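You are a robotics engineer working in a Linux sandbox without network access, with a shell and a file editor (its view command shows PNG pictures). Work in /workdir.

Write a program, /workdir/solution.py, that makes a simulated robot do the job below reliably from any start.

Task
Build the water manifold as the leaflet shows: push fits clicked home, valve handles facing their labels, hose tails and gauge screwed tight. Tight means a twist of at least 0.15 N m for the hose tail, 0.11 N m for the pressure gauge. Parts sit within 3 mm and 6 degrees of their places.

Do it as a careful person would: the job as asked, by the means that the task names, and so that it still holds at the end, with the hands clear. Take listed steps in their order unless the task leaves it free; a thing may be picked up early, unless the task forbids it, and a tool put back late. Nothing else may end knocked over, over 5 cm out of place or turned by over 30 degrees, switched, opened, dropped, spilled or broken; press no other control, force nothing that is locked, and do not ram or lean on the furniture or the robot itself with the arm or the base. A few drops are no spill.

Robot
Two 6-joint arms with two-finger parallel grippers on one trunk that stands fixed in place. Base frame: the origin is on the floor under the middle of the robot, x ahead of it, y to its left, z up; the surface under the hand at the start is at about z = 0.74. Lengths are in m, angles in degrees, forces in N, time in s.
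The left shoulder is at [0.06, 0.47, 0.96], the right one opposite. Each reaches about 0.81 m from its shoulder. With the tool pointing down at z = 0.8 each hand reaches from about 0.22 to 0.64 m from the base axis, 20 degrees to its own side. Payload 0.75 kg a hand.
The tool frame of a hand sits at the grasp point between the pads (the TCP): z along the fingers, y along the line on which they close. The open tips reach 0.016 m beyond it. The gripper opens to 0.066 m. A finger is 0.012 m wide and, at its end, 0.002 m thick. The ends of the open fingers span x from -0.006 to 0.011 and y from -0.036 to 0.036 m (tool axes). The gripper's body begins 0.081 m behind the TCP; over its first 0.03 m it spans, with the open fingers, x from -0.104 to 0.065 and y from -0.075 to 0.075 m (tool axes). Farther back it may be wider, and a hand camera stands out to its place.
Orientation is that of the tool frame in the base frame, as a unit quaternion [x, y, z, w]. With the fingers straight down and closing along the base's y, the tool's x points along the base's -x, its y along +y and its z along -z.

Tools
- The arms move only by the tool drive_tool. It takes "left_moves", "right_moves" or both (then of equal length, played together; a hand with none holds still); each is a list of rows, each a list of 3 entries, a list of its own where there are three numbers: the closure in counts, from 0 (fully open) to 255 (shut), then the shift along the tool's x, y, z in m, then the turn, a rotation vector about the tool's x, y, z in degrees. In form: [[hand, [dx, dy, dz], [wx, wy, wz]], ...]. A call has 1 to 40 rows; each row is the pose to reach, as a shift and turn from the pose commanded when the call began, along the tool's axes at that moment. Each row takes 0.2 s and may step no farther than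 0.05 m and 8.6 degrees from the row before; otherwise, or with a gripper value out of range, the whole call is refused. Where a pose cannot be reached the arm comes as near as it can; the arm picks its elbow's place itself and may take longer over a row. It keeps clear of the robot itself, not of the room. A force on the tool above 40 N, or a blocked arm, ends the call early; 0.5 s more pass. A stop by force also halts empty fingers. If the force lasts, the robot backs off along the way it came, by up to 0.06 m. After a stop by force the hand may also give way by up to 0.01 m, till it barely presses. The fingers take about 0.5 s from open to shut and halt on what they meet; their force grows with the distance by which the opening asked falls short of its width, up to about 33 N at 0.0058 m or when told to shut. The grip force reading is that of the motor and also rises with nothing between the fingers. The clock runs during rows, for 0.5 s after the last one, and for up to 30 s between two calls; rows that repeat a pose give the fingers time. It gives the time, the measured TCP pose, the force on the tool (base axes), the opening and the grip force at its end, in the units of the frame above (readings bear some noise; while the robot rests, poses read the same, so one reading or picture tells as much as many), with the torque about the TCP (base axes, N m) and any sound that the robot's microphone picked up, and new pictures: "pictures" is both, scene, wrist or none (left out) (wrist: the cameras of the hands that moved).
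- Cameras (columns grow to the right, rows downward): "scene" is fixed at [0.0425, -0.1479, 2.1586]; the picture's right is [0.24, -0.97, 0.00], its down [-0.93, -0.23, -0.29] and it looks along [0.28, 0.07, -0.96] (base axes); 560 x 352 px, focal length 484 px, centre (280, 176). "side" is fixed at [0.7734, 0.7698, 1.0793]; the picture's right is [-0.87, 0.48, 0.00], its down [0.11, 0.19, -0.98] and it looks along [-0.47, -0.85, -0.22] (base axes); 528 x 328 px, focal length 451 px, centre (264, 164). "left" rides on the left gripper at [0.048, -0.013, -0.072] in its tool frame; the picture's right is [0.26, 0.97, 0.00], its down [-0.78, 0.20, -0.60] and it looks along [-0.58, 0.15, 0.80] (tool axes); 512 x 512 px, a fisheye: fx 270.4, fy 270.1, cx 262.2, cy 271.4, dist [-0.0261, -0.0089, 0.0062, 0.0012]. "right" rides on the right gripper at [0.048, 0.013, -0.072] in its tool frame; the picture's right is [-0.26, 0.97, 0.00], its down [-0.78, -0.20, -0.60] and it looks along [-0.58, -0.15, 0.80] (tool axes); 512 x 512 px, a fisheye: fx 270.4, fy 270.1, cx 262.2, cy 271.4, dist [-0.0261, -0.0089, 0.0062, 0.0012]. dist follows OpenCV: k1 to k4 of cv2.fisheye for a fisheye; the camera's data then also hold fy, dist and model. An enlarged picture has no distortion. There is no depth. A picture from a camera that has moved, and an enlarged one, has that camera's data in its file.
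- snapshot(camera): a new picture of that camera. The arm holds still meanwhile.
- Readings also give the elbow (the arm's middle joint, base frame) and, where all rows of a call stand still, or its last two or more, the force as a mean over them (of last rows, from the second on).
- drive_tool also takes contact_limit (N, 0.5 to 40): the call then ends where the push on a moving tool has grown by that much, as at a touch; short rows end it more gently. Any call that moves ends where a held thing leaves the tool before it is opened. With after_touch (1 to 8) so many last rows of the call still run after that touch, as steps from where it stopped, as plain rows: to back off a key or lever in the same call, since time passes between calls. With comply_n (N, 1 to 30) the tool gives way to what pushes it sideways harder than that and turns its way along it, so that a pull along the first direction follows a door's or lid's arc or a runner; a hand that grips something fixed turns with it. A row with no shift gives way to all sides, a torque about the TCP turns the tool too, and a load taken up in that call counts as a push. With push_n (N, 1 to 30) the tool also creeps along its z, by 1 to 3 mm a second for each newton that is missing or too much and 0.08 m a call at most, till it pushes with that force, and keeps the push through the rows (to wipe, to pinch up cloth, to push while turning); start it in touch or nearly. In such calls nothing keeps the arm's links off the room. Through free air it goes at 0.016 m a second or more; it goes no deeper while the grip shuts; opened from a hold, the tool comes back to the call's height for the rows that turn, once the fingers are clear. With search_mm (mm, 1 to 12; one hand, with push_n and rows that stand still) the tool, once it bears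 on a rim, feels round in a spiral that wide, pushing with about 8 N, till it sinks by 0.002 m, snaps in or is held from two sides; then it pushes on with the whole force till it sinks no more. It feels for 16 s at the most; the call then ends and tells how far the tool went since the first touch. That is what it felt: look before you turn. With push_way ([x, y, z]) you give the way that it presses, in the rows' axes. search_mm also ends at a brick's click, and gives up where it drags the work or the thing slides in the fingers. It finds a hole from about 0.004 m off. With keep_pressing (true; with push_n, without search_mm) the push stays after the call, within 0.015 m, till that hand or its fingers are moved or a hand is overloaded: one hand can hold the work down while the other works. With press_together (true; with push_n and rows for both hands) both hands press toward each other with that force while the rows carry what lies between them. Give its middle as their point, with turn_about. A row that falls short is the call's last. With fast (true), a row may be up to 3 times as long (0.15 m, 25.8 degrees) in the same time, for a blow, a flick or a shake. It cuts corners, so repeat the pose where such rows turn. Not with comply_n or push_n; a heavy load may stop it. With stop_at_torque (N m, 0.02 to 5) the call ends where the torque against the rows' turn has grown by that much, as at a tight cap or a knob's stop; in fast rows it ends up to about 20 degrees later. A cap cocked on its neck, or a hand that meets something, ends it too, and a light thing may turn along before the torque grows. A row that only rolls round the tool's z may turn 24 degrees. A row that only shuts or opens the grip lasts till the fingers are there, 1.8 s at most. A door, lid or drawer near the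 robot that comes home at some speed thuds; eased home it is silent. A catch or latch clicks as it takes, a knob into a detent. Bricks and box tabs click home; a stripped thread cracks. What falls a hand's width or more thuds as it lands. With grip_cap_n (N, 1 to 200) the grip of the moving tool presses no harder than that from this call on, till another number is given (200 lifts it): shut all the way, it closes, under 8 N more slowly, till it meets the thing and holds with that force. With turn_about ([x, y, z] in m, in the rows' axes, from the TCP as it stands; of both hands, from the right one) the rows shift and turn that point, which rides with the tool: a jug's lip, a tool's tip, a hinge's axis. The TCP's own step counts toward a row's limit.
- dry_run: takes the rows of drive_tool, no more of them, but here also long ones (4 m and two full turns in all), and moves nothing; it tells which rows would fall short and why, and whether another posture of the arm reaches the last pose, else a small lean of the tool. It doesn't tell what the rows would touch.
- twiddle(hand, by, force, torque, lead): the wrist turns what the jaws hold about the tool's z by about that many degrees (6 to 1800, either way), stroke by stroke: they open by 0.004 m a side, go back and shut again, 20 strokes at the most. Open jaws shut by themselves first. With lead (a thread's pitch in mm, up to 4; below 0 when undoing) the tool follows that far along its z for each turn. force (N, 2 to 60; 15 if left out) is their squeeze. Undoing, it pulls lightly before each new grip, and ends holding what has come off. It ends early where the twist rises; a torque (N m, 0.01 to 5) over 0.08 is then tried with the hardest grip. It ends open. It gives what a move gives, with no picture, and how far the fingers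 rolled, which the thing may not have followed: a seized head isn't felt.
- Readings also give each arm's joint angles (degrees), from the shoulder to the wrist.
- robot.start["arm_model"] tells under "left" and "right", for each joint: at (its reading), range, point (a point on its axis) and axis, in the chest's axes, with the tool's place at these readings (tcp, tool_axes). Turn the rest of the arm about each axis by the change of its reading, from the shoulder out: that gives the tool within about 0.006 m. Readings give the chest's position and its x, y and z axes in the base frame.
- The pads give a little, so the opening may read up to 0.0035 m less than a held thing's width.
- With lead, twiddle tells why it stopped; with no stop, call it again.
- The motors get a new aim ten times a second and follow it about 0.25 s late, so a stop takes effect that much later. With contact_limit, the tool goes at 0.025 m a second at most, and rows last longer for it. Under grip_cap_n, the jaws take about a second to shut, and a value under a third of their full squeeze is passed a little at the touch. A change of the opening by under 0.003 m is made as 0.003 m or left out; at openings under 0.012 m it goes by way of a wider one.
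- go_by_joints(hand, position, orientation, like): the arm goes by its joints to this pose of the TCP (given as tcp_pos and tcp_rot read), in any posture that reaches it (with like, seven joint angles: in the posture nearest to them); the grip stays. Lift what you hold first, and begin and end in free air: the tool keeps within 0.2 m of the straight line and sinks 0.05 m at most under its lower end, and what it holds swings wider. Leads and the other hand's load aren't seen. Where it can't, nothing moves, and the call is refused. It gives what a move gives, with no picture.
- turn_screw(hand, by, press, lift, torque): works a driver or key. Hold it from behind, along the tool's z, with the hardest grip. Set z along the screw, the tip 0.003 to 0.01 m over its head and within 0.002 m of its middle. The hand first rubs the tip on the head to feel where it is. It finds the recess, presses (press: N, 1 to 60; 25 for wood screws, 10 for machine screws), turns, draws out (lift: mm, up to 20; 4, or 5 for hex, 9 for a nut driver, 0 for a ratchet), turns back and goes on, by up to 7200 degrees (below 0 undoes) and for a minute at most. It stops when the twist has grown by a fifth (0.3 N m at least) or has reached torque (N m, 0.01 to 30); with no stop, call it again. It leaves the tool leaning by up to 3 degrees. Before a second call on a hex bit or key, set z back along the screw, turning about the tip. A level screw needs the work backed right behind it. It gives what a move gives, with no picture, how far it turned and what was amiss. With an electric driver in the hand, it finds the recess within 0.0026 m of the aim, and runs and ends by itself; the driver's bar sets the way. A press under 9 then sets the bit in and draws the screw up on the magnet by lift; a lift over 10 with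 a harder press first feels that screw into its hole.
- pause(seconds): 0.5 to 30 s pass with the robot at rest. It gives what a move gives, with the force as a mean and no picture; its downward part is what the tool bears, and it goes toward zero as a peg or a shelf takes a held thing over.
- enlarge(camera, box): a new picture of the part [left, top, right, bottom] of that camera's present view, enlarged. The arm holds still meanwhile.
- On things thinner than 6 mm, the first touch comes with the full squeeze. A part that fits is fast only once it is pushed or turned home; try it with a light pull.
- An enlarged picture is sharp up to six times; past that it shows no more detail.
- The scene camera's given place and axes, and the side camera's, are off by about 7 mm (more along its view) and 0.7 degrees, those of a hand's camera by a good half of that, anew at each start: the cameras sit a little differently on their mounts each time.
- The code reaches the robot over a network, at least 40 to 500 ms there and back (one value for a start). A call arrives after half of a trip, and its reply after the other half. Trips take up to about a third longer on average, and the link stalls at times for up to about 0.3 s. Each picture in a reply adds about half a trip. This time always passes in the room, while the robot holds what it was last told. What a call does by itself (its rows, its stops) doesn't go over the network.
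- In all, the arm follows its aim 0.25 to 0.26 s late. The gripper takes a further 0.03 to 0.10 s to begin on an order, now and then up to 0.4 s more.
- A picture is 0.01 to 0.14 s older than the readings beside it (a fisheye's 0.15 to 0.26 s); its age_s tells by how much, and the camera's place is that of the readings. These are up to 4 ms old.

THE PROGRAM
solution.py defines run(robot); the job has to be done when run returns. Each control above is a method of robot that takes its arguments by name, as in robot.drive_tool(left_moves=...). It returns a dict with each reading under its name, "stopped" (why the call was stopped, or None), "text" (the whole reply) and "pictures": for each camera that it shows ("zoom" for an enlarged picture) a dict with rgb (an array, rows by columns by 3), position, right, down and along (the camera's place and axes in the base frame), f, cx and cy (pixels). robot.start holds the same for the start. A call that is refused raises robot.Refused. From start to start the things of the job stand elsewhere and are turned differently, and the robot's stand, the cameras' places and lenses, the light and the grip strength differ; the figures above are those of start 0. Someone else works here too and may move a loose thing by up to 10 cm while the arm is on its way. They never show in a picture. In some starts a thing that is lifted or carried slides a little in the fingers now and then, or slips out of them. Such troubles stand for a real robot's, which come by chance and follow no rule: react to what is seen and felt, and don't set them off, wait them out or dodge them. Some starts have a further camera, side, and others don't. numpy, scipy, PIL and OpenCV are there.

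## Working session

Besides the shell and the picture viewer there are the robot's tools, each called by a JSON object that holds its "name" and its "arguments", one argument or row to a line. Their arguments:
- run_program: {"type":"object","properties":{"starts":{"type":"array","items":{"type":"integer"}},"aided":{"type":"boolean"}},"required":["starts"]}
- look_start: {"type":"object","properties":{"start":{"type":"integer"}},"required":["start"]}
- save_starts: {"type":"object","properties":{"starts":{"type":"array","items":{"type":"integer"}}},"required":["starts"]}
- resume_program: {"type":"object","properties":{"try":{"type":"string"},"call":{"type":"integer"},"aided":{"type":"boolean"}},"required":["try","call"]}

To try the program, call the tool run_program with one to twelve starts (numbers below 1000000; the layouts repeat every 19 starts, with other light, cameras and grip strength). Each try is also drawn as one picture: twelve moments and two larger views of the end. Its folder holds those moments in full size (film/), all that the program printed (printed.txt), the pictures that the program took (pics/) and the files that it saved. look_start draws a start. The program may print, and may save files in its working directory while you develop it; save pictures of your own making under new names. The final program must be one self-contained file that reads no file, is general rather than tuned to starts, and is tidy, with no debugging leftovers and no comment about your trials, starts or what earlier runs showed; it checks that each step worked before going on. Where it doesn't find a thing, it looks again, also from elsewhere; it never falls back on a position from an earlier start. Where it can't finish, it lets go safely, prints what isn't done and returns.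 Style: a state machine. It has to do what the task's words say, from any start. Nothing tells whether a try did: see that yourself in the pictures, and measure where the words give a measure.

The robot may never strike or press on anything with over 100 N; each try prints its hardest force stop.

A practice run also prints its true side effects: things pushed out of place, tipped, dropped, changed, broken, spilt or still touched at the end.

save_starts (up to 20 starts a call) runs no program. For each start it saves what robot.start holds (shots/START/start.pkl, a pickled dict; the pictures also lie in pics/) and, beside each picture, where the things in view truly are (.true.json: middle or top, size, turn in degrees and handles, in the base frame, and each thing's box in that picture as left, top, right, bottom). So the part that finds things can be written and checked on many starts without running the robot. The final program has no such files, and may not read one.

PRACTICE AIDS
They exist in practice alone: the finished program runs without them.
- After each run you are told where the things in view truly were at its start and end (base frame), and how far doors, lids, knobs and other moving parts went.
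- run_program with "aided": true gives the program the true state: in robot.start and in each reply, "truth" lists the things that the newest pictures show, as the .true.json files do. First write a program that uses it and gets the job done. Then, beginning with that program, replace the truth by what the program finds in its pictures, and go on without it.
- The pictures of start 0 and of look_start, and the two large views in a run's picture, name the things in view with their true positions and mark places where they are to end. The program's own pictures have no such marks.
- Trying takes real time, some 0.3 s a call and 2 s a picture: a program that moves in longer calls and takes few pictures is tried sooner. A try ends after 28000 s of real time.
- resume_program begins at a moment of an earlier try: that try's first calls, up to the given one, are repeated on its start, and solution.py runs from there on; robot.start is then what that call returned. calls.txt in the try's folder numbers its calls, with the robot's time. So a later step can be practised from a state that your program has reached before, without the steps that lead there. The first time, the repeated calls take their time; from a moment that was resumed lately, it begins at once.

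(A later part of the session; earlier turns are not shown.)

```bash
cd /workdir && cat src/40_arm.py
```

```text
# ---------------------------------------------------------------------------------- the arms
SHOULDER = dict(left=(0.06, 0.47, 0.96), right=(0.06, -0.47, 0.96))
UPPER_ARM, FOREARM, HAND_LENGTH = (0.06, 0.0, 0.3), 0.3, 0.1997
LOWEST = np.array([-40, -60, 30, -170, -100, -170])      # joint angles that the program keeps within
HIGHEST = np.array([85, 68, 152, 170, 115, 170])
LEAST_PITCH = 9                                          # the wrist is singular at zero
MOST_ROWS = 20                                           # so that no call turns the tool by 180 degrees
COMPLIANCE = np.array([0.13, 0.13, 0.11, 0.65, 0.35, 0.65])      # degrees per N m


def joint_frames(side, q):
    """The frames of the six joints and of the tool, in the base frame."""
    s = -1 if side == 'left' else 1
    q = np.moveaxis(np.asarray(q, float), -1, 0)
    links = (shift(*SHOULDER[side]) @ rz(s * q[0]), ry(q[1]), shift(*UPPER_ARM) @ ry(q[2] - 90),
             shift(FOREARM) @ rx(s * q[3]), ry(q[4]), rx(s * q[5]), shift(HAND_LENGTH) @ ry(90))
    return list(itertools.accumulate(links, np.matmul))


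def forward(side, q):
    return joint_frames(side, q)[-1]


def inverse(side, T, flipped=False):
    """The joint angles for tool poses (NaN where out of reach); flipped bends the wrist the other way."""
    s = -1 if side == 'left' else 1
    wrist = T[..., :3, 3] - HAND_LENGTH * T[..., :3, 2] - SHOULDER[side]
    azimuth, out, far = heading(wrist), np.hypot(wrist[..., 0], wrist[..., 1]), norm(wrist, axis=-1)
    upper, offset = norm(UPPER_ARM), deg(np.arctan2(UPPER_ARM[0], UPPER_ARM[2]))
    with np.errstate(invalid='ignore'):
        rise = np.arccos((upper ** 2 + far ** 2 - FOREARM ** 2) / (2 * upper * far))
        bend = np.arccos((far ** 2 - upper ** 2 - FOREARM ** 2) / (2 * upper * FOREARM))
    shoulder, elbow = deg(np.arctan2(out, wrist[..., 2]) - rise) - offset, deg(bend) + offset
    M = ry(90 - shoulder - elbow) @ rz(-azimuth) @ T @ ry(-90)
    way = np.where(flipped, -1, 1)
    return np.stack([s * azimuth, shoulder, elbow, s * deg(np.arctan2(way * M[..., 1, 0], -way * M[..., 2, 0])),
                     way * deg(np.arccos(np.clip(M[..., 0, 0], -1, 1))),
                     s * deg(np.arctan2(way * M[..., 0, 1], way * M[..., 0, 2]))], -1)


def jacobian(side, q, point=None):
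    """How a point of the hand (the TCP if none) moves and turns with each joint, per radian."""
    s = -1 if side == 'left' else 1
    frames = np.array(joint_frames(side, q))
    axes = frames[np.arange(6), :3, [2, 1, 1, 0, 1, 0]] * np.array([s, 1, 1, s, 1, s])[:, None]
    point = frames[6, :3, 3] if point is None else point
    return np.hstack([np.cross(axes, point - frames[:6, :3, 3]), axes]).T


def gravity_torques(side, q):
    frames = joint_frames(side, q)
    shoulder, elbow, wrist = (frames[k][:3, 3] for k in (0, 2, 3))
    masses = ((0.8, (shoulder + elbow) / 2, 2), (0.75, (elbow + wrist) / 2, 3),
              (1.0, wrist + 0.08 * frames[6][:3, 2], 6))
    return sum(-9.81 * kg * jacobian(side, q, at)[2] * (np.arange(6) < joints) for kg, at, joints in masses)


class Trouble(Exception):
    """A step did not go as planned; the state machine recovers from it."""


class Arm:
    """One arm: its calibration against the board, and moves that make up for sag and friction."""

    def __init__(self, robot, side, board):
        self.robot, self.side = robot, side
        self.board = board                  # the board's pose, as this arm finds it
        self.offsets = np.zeros(6)          # true joint angles less the readings
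        self.cov = np.diag(np.r_[rad([1.5, 1.5, 1.5, 2.5, 2.5, 4]), 0.02, 0.02, 0.004, rad([0.1, 0.1, 0.8])] ** 2)
        self.mount = None                   # the tool's pose in the hand camera's frame
        self.aim = None                     # the commanded pose, where it is known
        self.way, self.bias = np.zeros(6), np.zeros(6)
        self.closure, self.squeeze, self.heard = 0, 200, ''
        self.take(robot.start)
        self.command = self.q

    def take(self, reply):
        """Notes the readings of a reply. The tool's pose reads finer than the joints, so both are used."""
        side = self.side
        q = np.delete(np.array(reply[side + '_joint angles'], float), 2)
        T = forward(side, q)
        turned = Rotation.from_quat(reply[side + '_tcp_rot']) * Rotation.from_matrix(T[:3, :3].T)
        weight = 1 / np.array([1e-4] * 3 + [6e-4] * 3)
        A = jacobian(side, q) * weight[:, None]
        miss = np.r_[reply[side + '_tcp_pos'] - T[:3, 3], turned.as_rotvec()] * weight
        self.q = q + deg(np.linalg.solve(A.T @ A + np.eye(6) / rad(0.035) ** 2, A.T @ miss))
        self.opening = reply[side + '_opening']
        back = self.board[:3, :3].T
        self.force = back @ reply.get(side + '_mean force', reply[side + '_ft_force'])
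        self.torque = back @ reply[side + '_ft_torque']
        self.reply = reply
        self.heard += ' '.join(re.findall('^heard:.*', reply['text'], re.MULTILINE))
        return reply

    def tool(self, q=None):
        """The tool's true pose on the board."""
        return inv(self.board) @ forward(self.side, (self.q if q is None else q) + self.offsets)

    def camera(self):
        return self.tool() @ inv(self.mount)

    def joints(self, T, flipped=None):
        """The joint readings at which the tool truly has the poses T."""
        return inverse(self.side, self.board @ T, self.q[4] < 0 if flipped is None else flipped) - self.offsets

    def sight(self):
        """How the board would seem to move with each error of the calibration."""
        J = jacobian(self.side, self.q + self.offsets, np.zeros(3))
        return np.hstack([-adjoint(inv(self.board)) @ J, np.eye(6)])

    def slack(self):
        """What the calibration cannot explain, as a motion of the board."""
        return spread(0.5, 0.25, self.tool() @ shift(z=-0.1))

    def board_doubt(self):
        H = self.sight()
        return H @ self.cov @ H.T + self.slack()

    def calibrate(self, fit):
        """Learns from a fit of the board in this arm's camera."""
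        H = self.sight()
        gain = self.cov @ H.T @ np.linalg.inv(self.board_doubt() + fit.cov)
        step = gain @ untwist(self.camera() @ fit.T)
        self.offsets = self.offsets + deg(step[:6])
        self.board = self.board @ twist(step[6:])
        self.cov = self.cov - gain @ H @ self.cov

    def lead(self, q, way, wrench=None):
        """How far the command must run ahead of joints that move that way, with that wrench on the work."""
        torque = gravity_torques(self.side, q)
        if wrench is not None:
            R = self.board[:3, :3]
            torque = torque - jacobian(self.side, q).T @ np.r_[R @ wrench[:3], R @ wrench[3:]]
        friction = np.array([0.1, 0.2, 0.33, 0.24, 0.22, 0.24]) + [0, 0.075, 0, 0, 0, 0] * np.abs(torque)
        return self.bias + [0, -0.15, 0, 0, -0.07, 0] - COMPLIANCE * torque + way * friction

    def go(self, q, splits=3):
        """Goes by the joints, in free air; where the robot finds no such way, in shorter legs."""
        way = np.clip(self.way + (q - self.q) / 0.05, -1, 1)
        command = q + self.lead(q, way) - self.bias / 2
        aim = forward(self.side, command)
        try:
            self.take(self.robot.go_by_joints(
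                hand=self.side, position=aim[:3, 3].tolist(), like=np.insert(command, 2, 0).tolist(),
                orientation=Rotation.from_matrix(aim[:3, :3]).as_quat().tolist()))
            self.command, self.aim, self.way, self.bias = command, aim, way, self.bias / 2
        except self.robot.Refused as refusal:
            log('REFUSED', splits, self.side, self.q.round(), q.round(), refusal)
            if splits:
                stops = self.q + np.outer((0.5, 0.35, 0.65), q - self.q)
                self.go(max(stops, key=lambda stop: min(abs(stop[4]), LEAST_PITCH)), splits - 1)
                self.go(q, splits - 1)
            elif q[4] * self.q[4] > 0:
                self.follow([q])
        if self.reply['stopped'] or np.abs(self.q - q).max() > 5:
            self.aim = None
            raise Trouble(f'the {self.side} arm did not get where it was sent')

    def send(self, commands, **options):
        """Plays joint commands as rows of drive_tool, with more rows between those too far apart."""
        if self.aim is None:
            self.command, self.aim = self.q, forward(self.side, self.q)
        steps = []
        for before, command in zip([self.command] + list(commands), commands):
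            poses = forward(self.side, np.linspace(before, command, 9))
            d = np.array([untwist(T) for T in inv(poses[:-1]) @ poses[1:]]) * 8
            n = 1 + int(max(norm(d[:, :3], axis=1).max() / 0.04, deg(norm(d[:, 3:], axis=1)).max() / 7.5))
            steps += list(np.linspace(before, command, n + 1)[1:])
        options.setdefault('pictures', 'none')
        while steps:
            call, steps = steps[:MOST_ROWS], steps[MOST_ROWS:]
            poses = forward(self.side, call)
            moves = [untwist(T) for T in inv(self.aim) @ poses]
            rows = [[self.closure, d[:3].tolist(), deg(d[3:]).tolist()] for d in moves]
            try:
                self.take(self.robot.drive_tool(**{self.side + '_moves': rows}, grip_cap_n=self.squeeze, **options))
            except self.robot.Refused as refusal:
                raise Trouble(f'the {self.side} arm refused a move: {refusal}')
            self.command, self.aim = call[-1], poses[-1]
            if self.reply['stopped']:
                self.aim = None
                break
        return self.reply

    def follow(self, path, hold=0, wrench=None, joints=6, **options):
        """Follows joint angles, one row each; only so many joints from the shoulder get a new command."""
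        if not np.isfinite(path).all():
            raise Trouble(f'the {self.side} arm cannot reach there')
        commands, before, start = [], self.q, self.q
        for q in path:
            self.way = np.clip(self.way + (q - before) / 0.04, -1, 1)
            commands.append(np.where(np.arange(6) < joints, q + self.lead(q, self.way, wrench), self.command))
            before = q
        reply = self.send(commands + commands[-1:] * hold, **options)
        if wrench is None and not reply['stopped']:
            asked = (np.abs(self.way) > 0.9) & (np.abs(path[-1] - start) > 0.04) & (np.arange(6) < joints)
            gain = np.array([0.6, 0.6, 0.6, 0.15, 0.5, 0.15])
            self.bias += asked * gain * np.clip(path[-1] - self.q, -0.4, 0.4)
        return reply

    def line(self, goal, pace=0.02, **options):
        """Moves the tool straight to a pose, by the pace in each row."""
        start = self.tool()
        d = untwist(inv(start) @ goal)
        n = int(max(1, np.ceil(norm(d[:3]) / pace), np.ceil(deg(norm(d[3:])) / 5)))
        return self.follow(self.joints(np.array([start @ twist(d * k / n) for k in range(1, n + 1)])), **options)

    def settle(self, point, goal, within=0.6 * MM, tries=4):
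        """Brings a point of the hand (tool frame) to the goal, with the large joints alone."""
        for _ in range(tries):
            here = apply(self.tool(), point)
            if norm((goal - here) * [1, 1, 0.6]) < within:
                break
            J = jacobian(self.side, self.q + self.offsets, apply(self.board, here))[:3, :3]
            step = deg(np.linalg.solve(J, self.board[:3, :3] @ (goal - here)))
            self.follow([self.q + np.r_[step, 0, 0, 0]], joints=3)
        return goal - apply(self.tool(), point)

    def grip(self, opening, squeeze=None, hold=0, **options):
        """Moves the fingers only."""
        self.closure = int(np.clip(255 * (1 - opening / WIDEST), 0, 255))
        self.squeeze = squeeze or self.squeeze
        return self.send([self.command] * (1 + hold), **options)
```

```bash
cd /workdir && cat src/50_planning.py src/60_survey.py
```

```text
# ---------------------------------------------------------------------------------- planning
BACK_OFF, LIFT = 0.055, 0.045       # the straight ways to and from a grip
FAR = 0.03                          # a gap wider than this is as good as any
FINGER_GAPS = (0.008, 0.004)        # between an open finger and the part, at each side
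AZIMUTHS = np.arange(0, 360, 15.0)
LEANS = (0, 15, 30, 40, 50, 58, 66, 75, 85, 95, 110, 125, 140, 160, 180)
PLATFORM = box((-400, 205), (-620, 620), (0, 855))      # the robot's own, in the base frame


class Part:
    """One part, where it is, and how far it has got: loose, held, laid (in its place) or fast."""

    def __init__(self, kind, T):
        self.kind, self.T, self.state, self.solids = kind, T, 'loose', kind.solids

    @property
    def middle(self):
        return apply(self.T, self.kind.middle)

    def blocks(self):
        return [block.moved(self.T) for block in self.kind.blocks]


def part_spheres(kind, in_hand):
    """A group of spheres, like those of the hand, for a part that it holds."""
    spheres = [(0, 0, z, kind.radius + 2 * MM) for z in np.linspace(6 * MM, kind.length - 6 * MM, 5)]
    if not kind.is_round:
        spheres += [(-0.03, 0, z, 0.01) for z in (0.018, 0.033, 0.048)]
    spheres = np.array(spheres)
    return np.c_[apply(in_hand, spheres[:, :3]), spheres[:, 3], np.zeros(len(spheres))]


def clearance(tools, opening, blocks, groups=HAND):
    """The least gap between the blocks and the hand at each of these poses."""
    gaps = np.full(len(tools), FAR)
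    if not len(tools):
        return gaps
    position, axes = tools[:, :3, 3], np.ascontiguousarray(np.swapaxes(tools[:, :3, :3], 1, 2))
    blocks = [b for b in blocks if b.distance(position[::1 + len(tools) // 400]).min() < 0.3]
    for group in groups:
        centre = group[:, :3].mean(0)
        size = (norm(group[:, :3] - centre, axis=1) + group[:, 3]).max()
        origin = position + axes[:, 1] * np.reshape(group[0, 4] * opening / 2, (-1, 1))
        middles = origin + centre @ axes
        for block in blocks:
            i = np.flatnonzero((block.distance(middles) - size < gaps) & (gaps > -2 * MM))
            if len(i):
                points = origin[i, None] + group[:, :3] @ axes[i]
                found = block.distance(points.reshape(-1, 3)).reshape(len(i), -1) - group[:, 3]
                gaps[i] = np.minimum(gaps[i], found.min(1))
    return gaps


def forearm_clearance(arm, q, blocks):
    frames = joint_frames(arm.side, q + arm.offsets)
    elbow, wrist = (apply(inv(arm.board), frames[k][:, :3, 3]) for k in (2, 3))
    points = np.concatenate([wrist + t * (elbow - wrist) for t in (0.15, 0.35, 0.6)])
    tall = [b for b in blocks if b.frame[2, 3] + norm(b.half) > 0.09]
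    return np.min([b.distance(points) for b in tall], 0).reshape(3, -1).min(0) - 0.04


def gap_cost(gap):
    return np.where(gap > 0, 3 * np.exp(-np.maximum(gap, 0) / 0.0025), np.inf)


def turning_cost(angle):
    return np.where(np.abs(wrap(angle)) < 1, 0, 2 + np.abs(wrap(angle)) / 90)


def joint_cost(q):
    """How near joint angles are to a limit, to full stretch or to the wrist's singularity."""
    pitch = np.abs(q[..., 4])
    cost = (np.maximum(48 - q[..., 2], 0) / 14) ** 2 + (np.maximum(25 - pitch, 0) / 14) ** 2
    cost += (np.maximum(np.abs(q[..., [3, 5]]) - 140, 0) ** 2).sum(-1) / 900 + 0.4 * (q[..., 4] < 0)
    return np.where(((q > LOWEST) & (q < HIGHEST)).all(-1) & (pitch > LEAST_PITCH), cost, np.inf)


def posture_costs(arm, tools, ways):
    """The cost of reaching each tool pose and the poses on the ways from it, and the joints for it."""
    cost, joints = np.full(len(tools), np.inf), np.zeros((len(tools), 6))
    wrist = apply(arm.board, tools[:, :3, 3] - HAND_LENGTH * tools[:, :3, 2])
    i = np.flatnonzero((norm(wrist - SHOULDER[arm.side], axis=1) < 0.604) & (wrist[:, 0] > 0.13))
    plain = arm.joints(np.stack([tools[i]] + [way(tools[i]) for way in ways]), False)
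    flipped = wrap((plain + arm.offsets) * [1, 1, 1, 1, -1, 1] + [0, 0, 0, 180, 0, 180]) - arm.offsets
    for q in (plain, flipped):
        each = joint_cost(q)
        smooth = (np.abs(q - q[0]).max((0, 2), initial=0) < 50) & (q[..., 4] * q[0, :, 4] > 0).all(0)
        total = np.where(smooth, 0.6 * each[0] + 0.4 * each.max(0), np.inf)
        better = total < cost[i]
        cost[i[better]], joints[i[better]] = total[better], q[0, better]
    return cost, joints


def backed_off(tools):
    return tools @ shift(z=-BACK_OFF)


def lifted(tools):
    return shift(z=LIFT) @ tools


def pad_point(back):
    """The middle of the pads, so far from the TCP toward the tips."""
    return shift(2.5 * MM + 0.1 * back, 0, back)


def open_width(width, gap):
    return np.minimum(width + 2 * gap, WIDEST)


class Grips:
    """The ways to hold a kind of part: tool poses in its frame, by style and by azimuth about its axis."""

    def __init__(self, kind):
        styles = np.array([(*station, lean, roll, back) for station in kind.stations for lean in LEANS
                           for roll in (0, 180) for back in kind.backs])
        z, radius, cost, self.lean, self.roll, back = styles.T
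        self.width = 2 * radius
        held = tool_turn(AZIMUTHS, self.lean[:, None], self.roll[:, None])
        self.poses = shift(z=z[:, None]) @ held @ inv(pad_point(back))[:, None]
        n = 1 if kind.is_round else len(AZIMUTHS)
        tools, width = self.poses[:, :n].reshape(-1, 4, 4), np.repeat(self.width, n)
        gap = np.min([clearance(tools @ shift(z=-k * 0.012), width + 0.008, kind.blocks) for k in range(3)], 0)
        room = gap_cost(3 * (gap - 3 * MM)).reshape(-1, n)
        self.cost = (cost + (back / 0.01) ** 2 / 2)[:, None] + 0.3 * room + 0 * AZIMUTHS
        self.usable = np.isfinite(self.cost).any(1, keepdims=True)
        self.blind = (1.5 * (self.roll > 0) * (self.lean > 10) + 0.4 * (self.lean < 25))[:, None]     # a poor view


class Planner:
    """Chooses grips, places to set parts down and paths, clear of everything known."""

    def __init__(self, arms):
        self.arms = arms
        self.parts = []
        self.leaflet = []
        self.grips = {kind: Grips(kind) for kind in KINDS}

    def obstacles(self, *spared):
        """All but the supports, grown a little: a finger may brush a support, but nothing else."""
        blocks = FIXTURES[len(SUPPORTS):] + self.leaflet + [PLATFORM.moved(inv(self.arms[0].board))]
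        blocks += [b for part in self.parts if part not in spared and part.state != 'held' for b in part.blocks()]
        return [Block(b.frame, b.half + 1.5 * MM, b.is_round) for b in blocks]

    def hold_costs(self, arm, tools, width, blocks, ways=(backed_off, lifted)):
        """For tool poses that hold a part so wide: their cost, their joints and how wide to open there."""
        cost, joints = posture_costs(arm, tools, ways)
        width, opening = np.full(len(tools), width), np.zeros(len(tools))
        i = np.flatnonzero(np.isfinite(cost))
        shut = clearance(tools[i], width[i], SUPPORTS + blocks)
        cost[i[shut <= 0]] = np.inf
        i, shut = i[shut > 0], shut[shut > 0]
        if len(i):
            shut = np.minimum(shut, forearm_clearance(arm, joints[i], blocks))
        best = np.full(len(i), np.inf)
        for extra, gap in zip((0, 0.8), FINGER_GAPS):
            k = np.flatnonzero(best > extra + gap_cost(shut))
            wide, at = open_width(width[i[k]], gap), tools[i[k]]
            free = np.minimum(shut[k], clearance(at, wide, SUPPORTS + blocks))
            for back in (0.015, 0.035):
                free = np.minimum(free, clearance(at @ shift(z=-back), wide, blocks))
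            total = extra + gap_cost(free)
            better = total < best[k]
            best[k[better]], opening[i[k[better]]] = total[better], wide[better]
        cost[i] += best
        return cost + 3 * tools[:, 2, 1] ** 2 + np.maximum(tools[:, 2, 2] + 0.45, 0), joints, opening

    def grip_costs(self, arm, kind, places, blocks, wanted, **options):
        """Tables by place, style and azimuth: the cost of the wanted grips, their joints and their opening."""
        grips, index = self.grips[kind], []
        for n, place in enumerate(places):
            up = place[2] @ grips.poses
            lowest = np.min([up @ point for point in ((0.054, 0, -0.076, 1), (-0.1, 0, -0.111, 1))], 0)
            style, azimuth = np.nonzero(wanted & (up[..., 2] < 0.4) & (np.abs(up[..., 1]) < 0.55) & (lowest > 0.018))
            index.append(np.c_[0 * style + n, style, azimuth])
        n, style, azimuth = index = tuple(np.vstack(index).T)
        tools = np.array(places)[n] @ grips.poses[style, azimuth]
        shape = (len(places),) + grips.cost.shape
        tables = np.full(shape, np.inf, np.float32), np.zeros(shape + (6,), np.float32), np.zeros(shape, np.float32)
        for table, values in zip(tables, self.hold_costs(arm, tools, grips.width[style], blocks, **options)):
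            table[index] = values
        return tables

    def pick_costs(self, arm, kind, places, blocks, wanted=True):
        """Costs by what stays the same while a part is carried: a round part's azimuth does not."""
        own = self.grips[kind].cost
        table = self.grip_costs(arm, kind, places, blocks, wanted & np.isfinite(own))[0] + own
        return table.min(-1, keepdims=True) if kind.is_round else table

    def fit_costs(self, arm, kind, goal, blocks):
        """The same for a part's place in the manifold, where a valve may still be turned."""
        grips = self.grips[kind]
        table = self.grip_costs(arm, kind, [goal], blocks, grips.usable)[0][0] + grips.blind
        if kind.is_round:
            return (table + grips.cost).min(-1, keepdims=True)
        return grips.cost + (table[:, None] + turning_cost(AZIMUTHS - AZIMUTHS[:, None])).min(-1)

    def spots(self, part):
        """Free places on the board, spread along it, each with the room around it."""
        x, y = np.meshgrid(np.arange(-0.16, 0.125, 0.01), np.arange(-0.37, 0.375, 0.01))
        points = np.c_[x.ravel(), y.ravel(), np.full(x.size, (BOARD_TOP + 9) * MM)]
        room = np.min([b.distance(points) for b in SUPPORTS[2:] + self.obstacles(part)], 0)
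        room = np.minimum(room, 0.035 + np.minimum(0.165 - np.abs(points[:, 0] + 0.02), 0.4 - np.abs(points[:, 1])))
        worth = np.minimum(room, 0.075) - 0.012 * (points[:, 0] > 0.06) - 0.02 * np.abs(points[:, 1])
        spots = []
        while len(spots) < 7 and worth.max() > 0:
            k = worth.argmax()
            spots.append((shift(*points[k, :2], BOARD_TOP * MM), room[k]))
            worth[norm(points - points[k], axis=1) < 0.085] = 0
        return spots

    def rests(self, part):
        """Ways to set a part down for a new grip, and a cost for each."""
        kind, rests = part.kind, []
        for spot, room in self.spots(part):
            if room > np.hypot(*kind.corners[:, :2].T).max() + 0.008:
                stand = {'riser': 0.6, 'washer': 0.3, 'gauge': 0.8}.get(kind.family, 0)
                rests += [(spot @ rz(yaw) @ kind.upright, stand) for yaw in AZIMUTHS[::24 if kind.is_round else 2]]
            if room > np.hypot(kind.length / 2, kind.radius) + 0.012 and kind is not WASHER:
                lying = min(kind.lying, key=lambda T: norm(T[2, :3] - part.T[2, :3]))
                rests += [(spot @ rz(yaw) @ lying, 0.5) for yaw in AZIMUTHS[::3]]
        return [T for T, _ in rests], np.array([cost for _, cost in rests])

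    def route(self, part, goal, spared=()):
        """The first leg of the cheapest way to bring a part to the goal, with up to two new grips.

        Gives the cost, the arm and where to take the part; with no goal, any free place will do."""
        kind, blocks, regrip = part.kind, self.obstacles(part, *spared), 3.0
        picks = [self.pick_costs(arm, kind, [part.T], blocks)[0] for arm in self.arms]
        best = np.inf, None, None
        if not any(np.isfinite(pick).any() for pick in picks):
            return best
        if goal is not None:
            fits = [self.fit_costs(arm, kind, goal, blocks) for arm in self.arms]
            best = min((((pick + fit).min(), arm, goal) for arm, pick, fit in zip(self.arms, picks, fits)),
                       key=lambda option: option[0])
        places, extra = self.rests(part)
        for regrips in (1, 2):
            if best[0] < regrip * regrips + 2.5 or not places:
                break
            wanted = [np.isfinite(pick) for pick in picks]
            if goal is not None:
                wanted = [w | np.isfinite(fit) | (regrips > 1) for w, fit in zip(wanted, fits)]
            rests = [self.pick_costs(arm, kind, places, blocks, w) for arm, w in zip(self.arms, wanted)]
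            if goal is None:
                onward = extra + np.where(norm(np.array(places)[:, :2, 3] - part.T[:2, 3], axis=1) < 0.07, 9, 0)
            else:
                onward = extra + regrip + np.min([(rest + fit).min((1, 2)) for rest, fit in zip(rests, fits)], 0)
            if regrips > 1:
                onward = extra + regrip + np.min([(rest + (rest + onward[:, None, None]).min(0)).min((1, 2))
                                                  for rest in rests], 0)
            for arm, pick, rest in zip(self.arms, picks, rests):
                total = (pick + rest).min((1, 2)) + onward
                if total.min() < best[0]:
                    best = total.min(), arm, places[total.argmin()]
        return best if np.isfinite(best[0]) else (np.inf, None, None)

    def grip(self, arm, part, place, fitting, near=None):
        """The best grip that takes a part to that place: tool pose, joints, width and opening."""
        kind, blocks = part.kind, self.obstacles(part)
        grips = self.grips[kind]
        put = self.fit_costs(arm, kind, place, blocks) if fitting else self.pick_costs(arm, kind, [place], blocks)[0]
        cost, joints, opening = (table[0] for table in
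                                 self.grip_costs(arm, kind, [part.T], blocks, np.isfinite(put + grips.cost)))
        total = cost + grips.cost + put + (0 if near is None else np.abs(joints - near).max(-1) / 40)
        key = np.unravel_index(total.argmin(), total.shape)
        if not np.isfinite(total[key]):
            return None
        return part.T @ grips.poses[key], joints[key].astype(float), grips.width[key[0]], float(opening[key])

    def placing(self, arm, part, in_hand, width, place, fitting):
        """How to hold a part at a place, given how it sits in the hand: tool pose, joints and opening."""
        turns = np.arange(0, 360, 5.0) if part.kind.is_round or fitting else np.zeros(1)
        tools = place @ rz(turns) @ inv(in_hand)
        cost, joints, opening = self.hold_costs(arm, tools, width, self.obstacles(part))
        k = (cost + (0 if part.kind.is_round else turning_cost(turns))).argmin()
        return (tools[k], joints[k], opening[k]) if np.isfinite(cost[k]) else None

    def stroke(self, part, angle):
        """The best grip to turn a standing part about its axis by the angle, or as far as one stroke goes.

        Gives the arm, the tool's pose, its joints, the width, the opening and the stroke's angle."""
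        grips, best = self.grips[part.kind], (np.inf, None)
        step, needed = int(np.sign(angle)), int(np.ceil(abs(angle) / AZIMUTHS[1]))
        for arm in self.arms:
            cost, joints, opening = (table[0] for table in self.grip_costs(
                arm, part.kind, [part.T], self.obstacles(part), grips.usable & (grips.lean[:, None] < 100),
                ways=(backed_off,)))
            smooth = np.abs(np.roll(joints, -step, 1) - joints).max(-1) < 40
            worst, narrowest = cost, opening
            for k in range(1, min(needed, 16) + 1):
                worst = np.where(np.roll(smooth, (1 - k) * step, 1), np.maximum(worst, np.roll(cost, -k * step, 1)), np.inf)
                narrowest = np.minimum(narrowest, np.roll(opening, -k * step, 1))
                total = worst + grips.cost + grips.blind + 1.5 * np.log2(np.ceil(needed / k))
                key = np.unravel_index(total.argmin(), total.shape)
                if total[key] < best[0]:
                    best = total[key], (arm, part.T @ grips.poses[key], joints[key].astype(float), grips.width[key[0]],
                                        float(narrowest[key]), step * min(abs(angle), k * AZIMUTHS[1]))
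        return best[1]

    def path(self, arm, goal, load=()):
        """Joint angles to go by, from where the arm is to the goal; load holds a held part's spheres."""
        blocks, groups = SUPPORTS + self.obstacles(), HAND + list(load)
        nodes = [arm.q, goal]
        for leg in ([(0, 1)], None):
            if leg is None:
                nodes += self.waypoints(arm, arm.q) + self.waypoints(arm, goal)
                leg = list(itertools.combinations(range(len(nodes)), 2))
            a, b = np.array(nodes)[np.array(leg).T]
            t = np.linspace(0, 1, 25)[:, None, None]
            q = a + t * (b - a)
            tools = arm.tool(q.reshape(-1, 6))
            gap = np.minimum(clearance(tools, arm.opening, blocks, groups),
                             forearm_clearance(arm, q.reshape(-1, 6), blocks)).reshape(len(t), -1)
            tcp = tools[:, :3, 3].reshape(len(t), -1, 3)
            travelled = np.minimum(norm(tcp - tcp[0], axis=2), norm(tcp - tcp[-1], axis=2))
            needed = np.minimum(0.8 * np.minimum(gap[0], gap[-1]) - 2 * MM + 0.2 * travelled, 0.022)
            fine = (gap > needed).all(0) & (norm(tcp - tcp[0] - t * (tcp[-1] - tcp[0]), axis=2).max(0) < 0.17)
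            fine &= tcp[..., 2].min(0) > np.minimum(tcp[0, :, 2], tcp[-1, :, 2]) - 0.035
            graph = np.zeros((len(nodes), len(nodes)))
            graph[tuple(np.array(leg).T)] = fine * (50 + np.abs(b - a).max(1) + 3000 * (FAR - gap.min(0)))
            before = dijkstra(graph, directed=False, indices=1, return_predecessors=True)[1]
            if before[0] >= 0:
                path, k = [], 0
                while k != 1:
                    k = before[k]
                    path.append(nodes[k])
                return path
        raise Trouble(f'no free path for the {arm.side} arm')

    @staticmethod
    def waypoints(arm, q):
        """Postures above that one, the higher ones also drawn in toward the shoulder."""
        tool, shoulder = arm.tool(q), apply(inv(arm.board), SHOULDER[arm.side])
        inward = unit((shoulder - tool[:3, 3])[:2])
        tools = np.array([shift(*(inward * back), up) @ tool for back, up in
                          ((0, 0.05), (0.02, 0.12), (0.07, 0.2), (0.1, 0.06))])
        found = [p for p in arm.joints(tools, q[4] < 0) if ((p > LOWEST) & (p < HIGHEST)).all()]
        wrists = q[3:], (0, 60, 0), (q[3], np.copysign(12, q[4]), q[5])
        return found + [np.r_[q[0], -12, 100, wrist] for wrist in wrists]


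# ------------------------------------------------------------------- the view from overhead
TABLE_HEIGHT = 0.74
WORK_AREA = (-0.24, 0.26), (-0.52, 0.52)
DETAIL = 0.8 * MM       # the size of a pixel on the table, in the stitched picture


def find_board(view):
    """The board's pose in the frame of a fixed camera, or None."""
    fits = []
    for y, x in itertools.product((0, 0.06, -0.06, 0.12, -0.12, 0.18, -0.18), (0.49, 0.43, 0.55)):
        guess = inv(view.stated) @ shift(x, y, TABLE_HEIGHT)
        doubt = spread([25, 25, 6], [0.7, 0.7, 6])
        fits.append(align([view], BOARD, guess, doubt, [(TABLE, guess)]))
        if fits[-1].share > 0.75:
            break
    best = max(fits, key=lambda fit: fit.share)
    return best.T if best.share > 0.5 else None


def level_board(view, seen):
    """The board's pose in the base frame, from its pose in a fixed camera's frame."""
    T = view.stated @ seen
    return shift(T[0, 3], T[1, 3], TABLE_HEIGHT) @ rz(heading(T[:3, 0]))


def stitched_view(robot, camera, view, seen, area=WORK_AREA):
    """A sharp view of an area of the board, put together from enlarged pictures."""
    scale = np.clip(norm(seen[:3, 3]) / view.f / DETAIL, 1.5, 5)
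    grid = np.array(list(itertools.product(*(np.linspace(*r, 30) for r in area), (0.02,))))
    uv = view.project(apply(seen, grid))
    uv = uv[view.shows(uv, 0)]
    if not len(uv):
        return None
    low, high = np.maximum(uv.min(0) - 4, 0).astype(int), np.minimum(uv.max(0) + 5, view.size).astype(int)
    size = tuple(((high - low) * scale).astype(int))
    focal, centre = view.focal * scale, (view.centre - low) * scale
    canvas = np.zeros(size[::-1] + (3,), np.uint8)

    def paste(tile, border):
        k = focal / tile.focal
        move = np.c_[np.diag(k), centre - 0.5 - (tile.centre - 0.5) * k]
        cv2.warpAffine(tile.rgb, move, size, canvas, cv2.INTER_LINEAR, border)

    paste(view, cv2.BORDER_REPLICATE)
    counts = np.ceil((high - low) * scale / view.size - 0.15).clip(1).astype(int)
    step = (high - low) / counts
    for cell in itertools.product(*map(range, counts)):
        middle = low + step * (np.array(cell) + 0.5)
        if (np.abs(uv - middle) < step / 2).all(1).sum() > 2:
            half = view.size * ((step + 4) / view.size).max() / 2
            corner = np.clip(middle - half, 0, view.size - 2 * half)
            reply = robot.enlarge(camera=camera, box=np.r_[corner, corner + 2 * half].round().astype(int).tolist())
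            paste(View(reply['pictures']['zoom']), cv2.BORDER_TRANSPARENT)
    right, down, along, position = view.stated[:3].T
    return View(dict(rgb=canvas, f=focal[0], fy=focal[1], cx=centre[0], cy=centre[1],
                     right=right, down=down, along=along, position=position))
```

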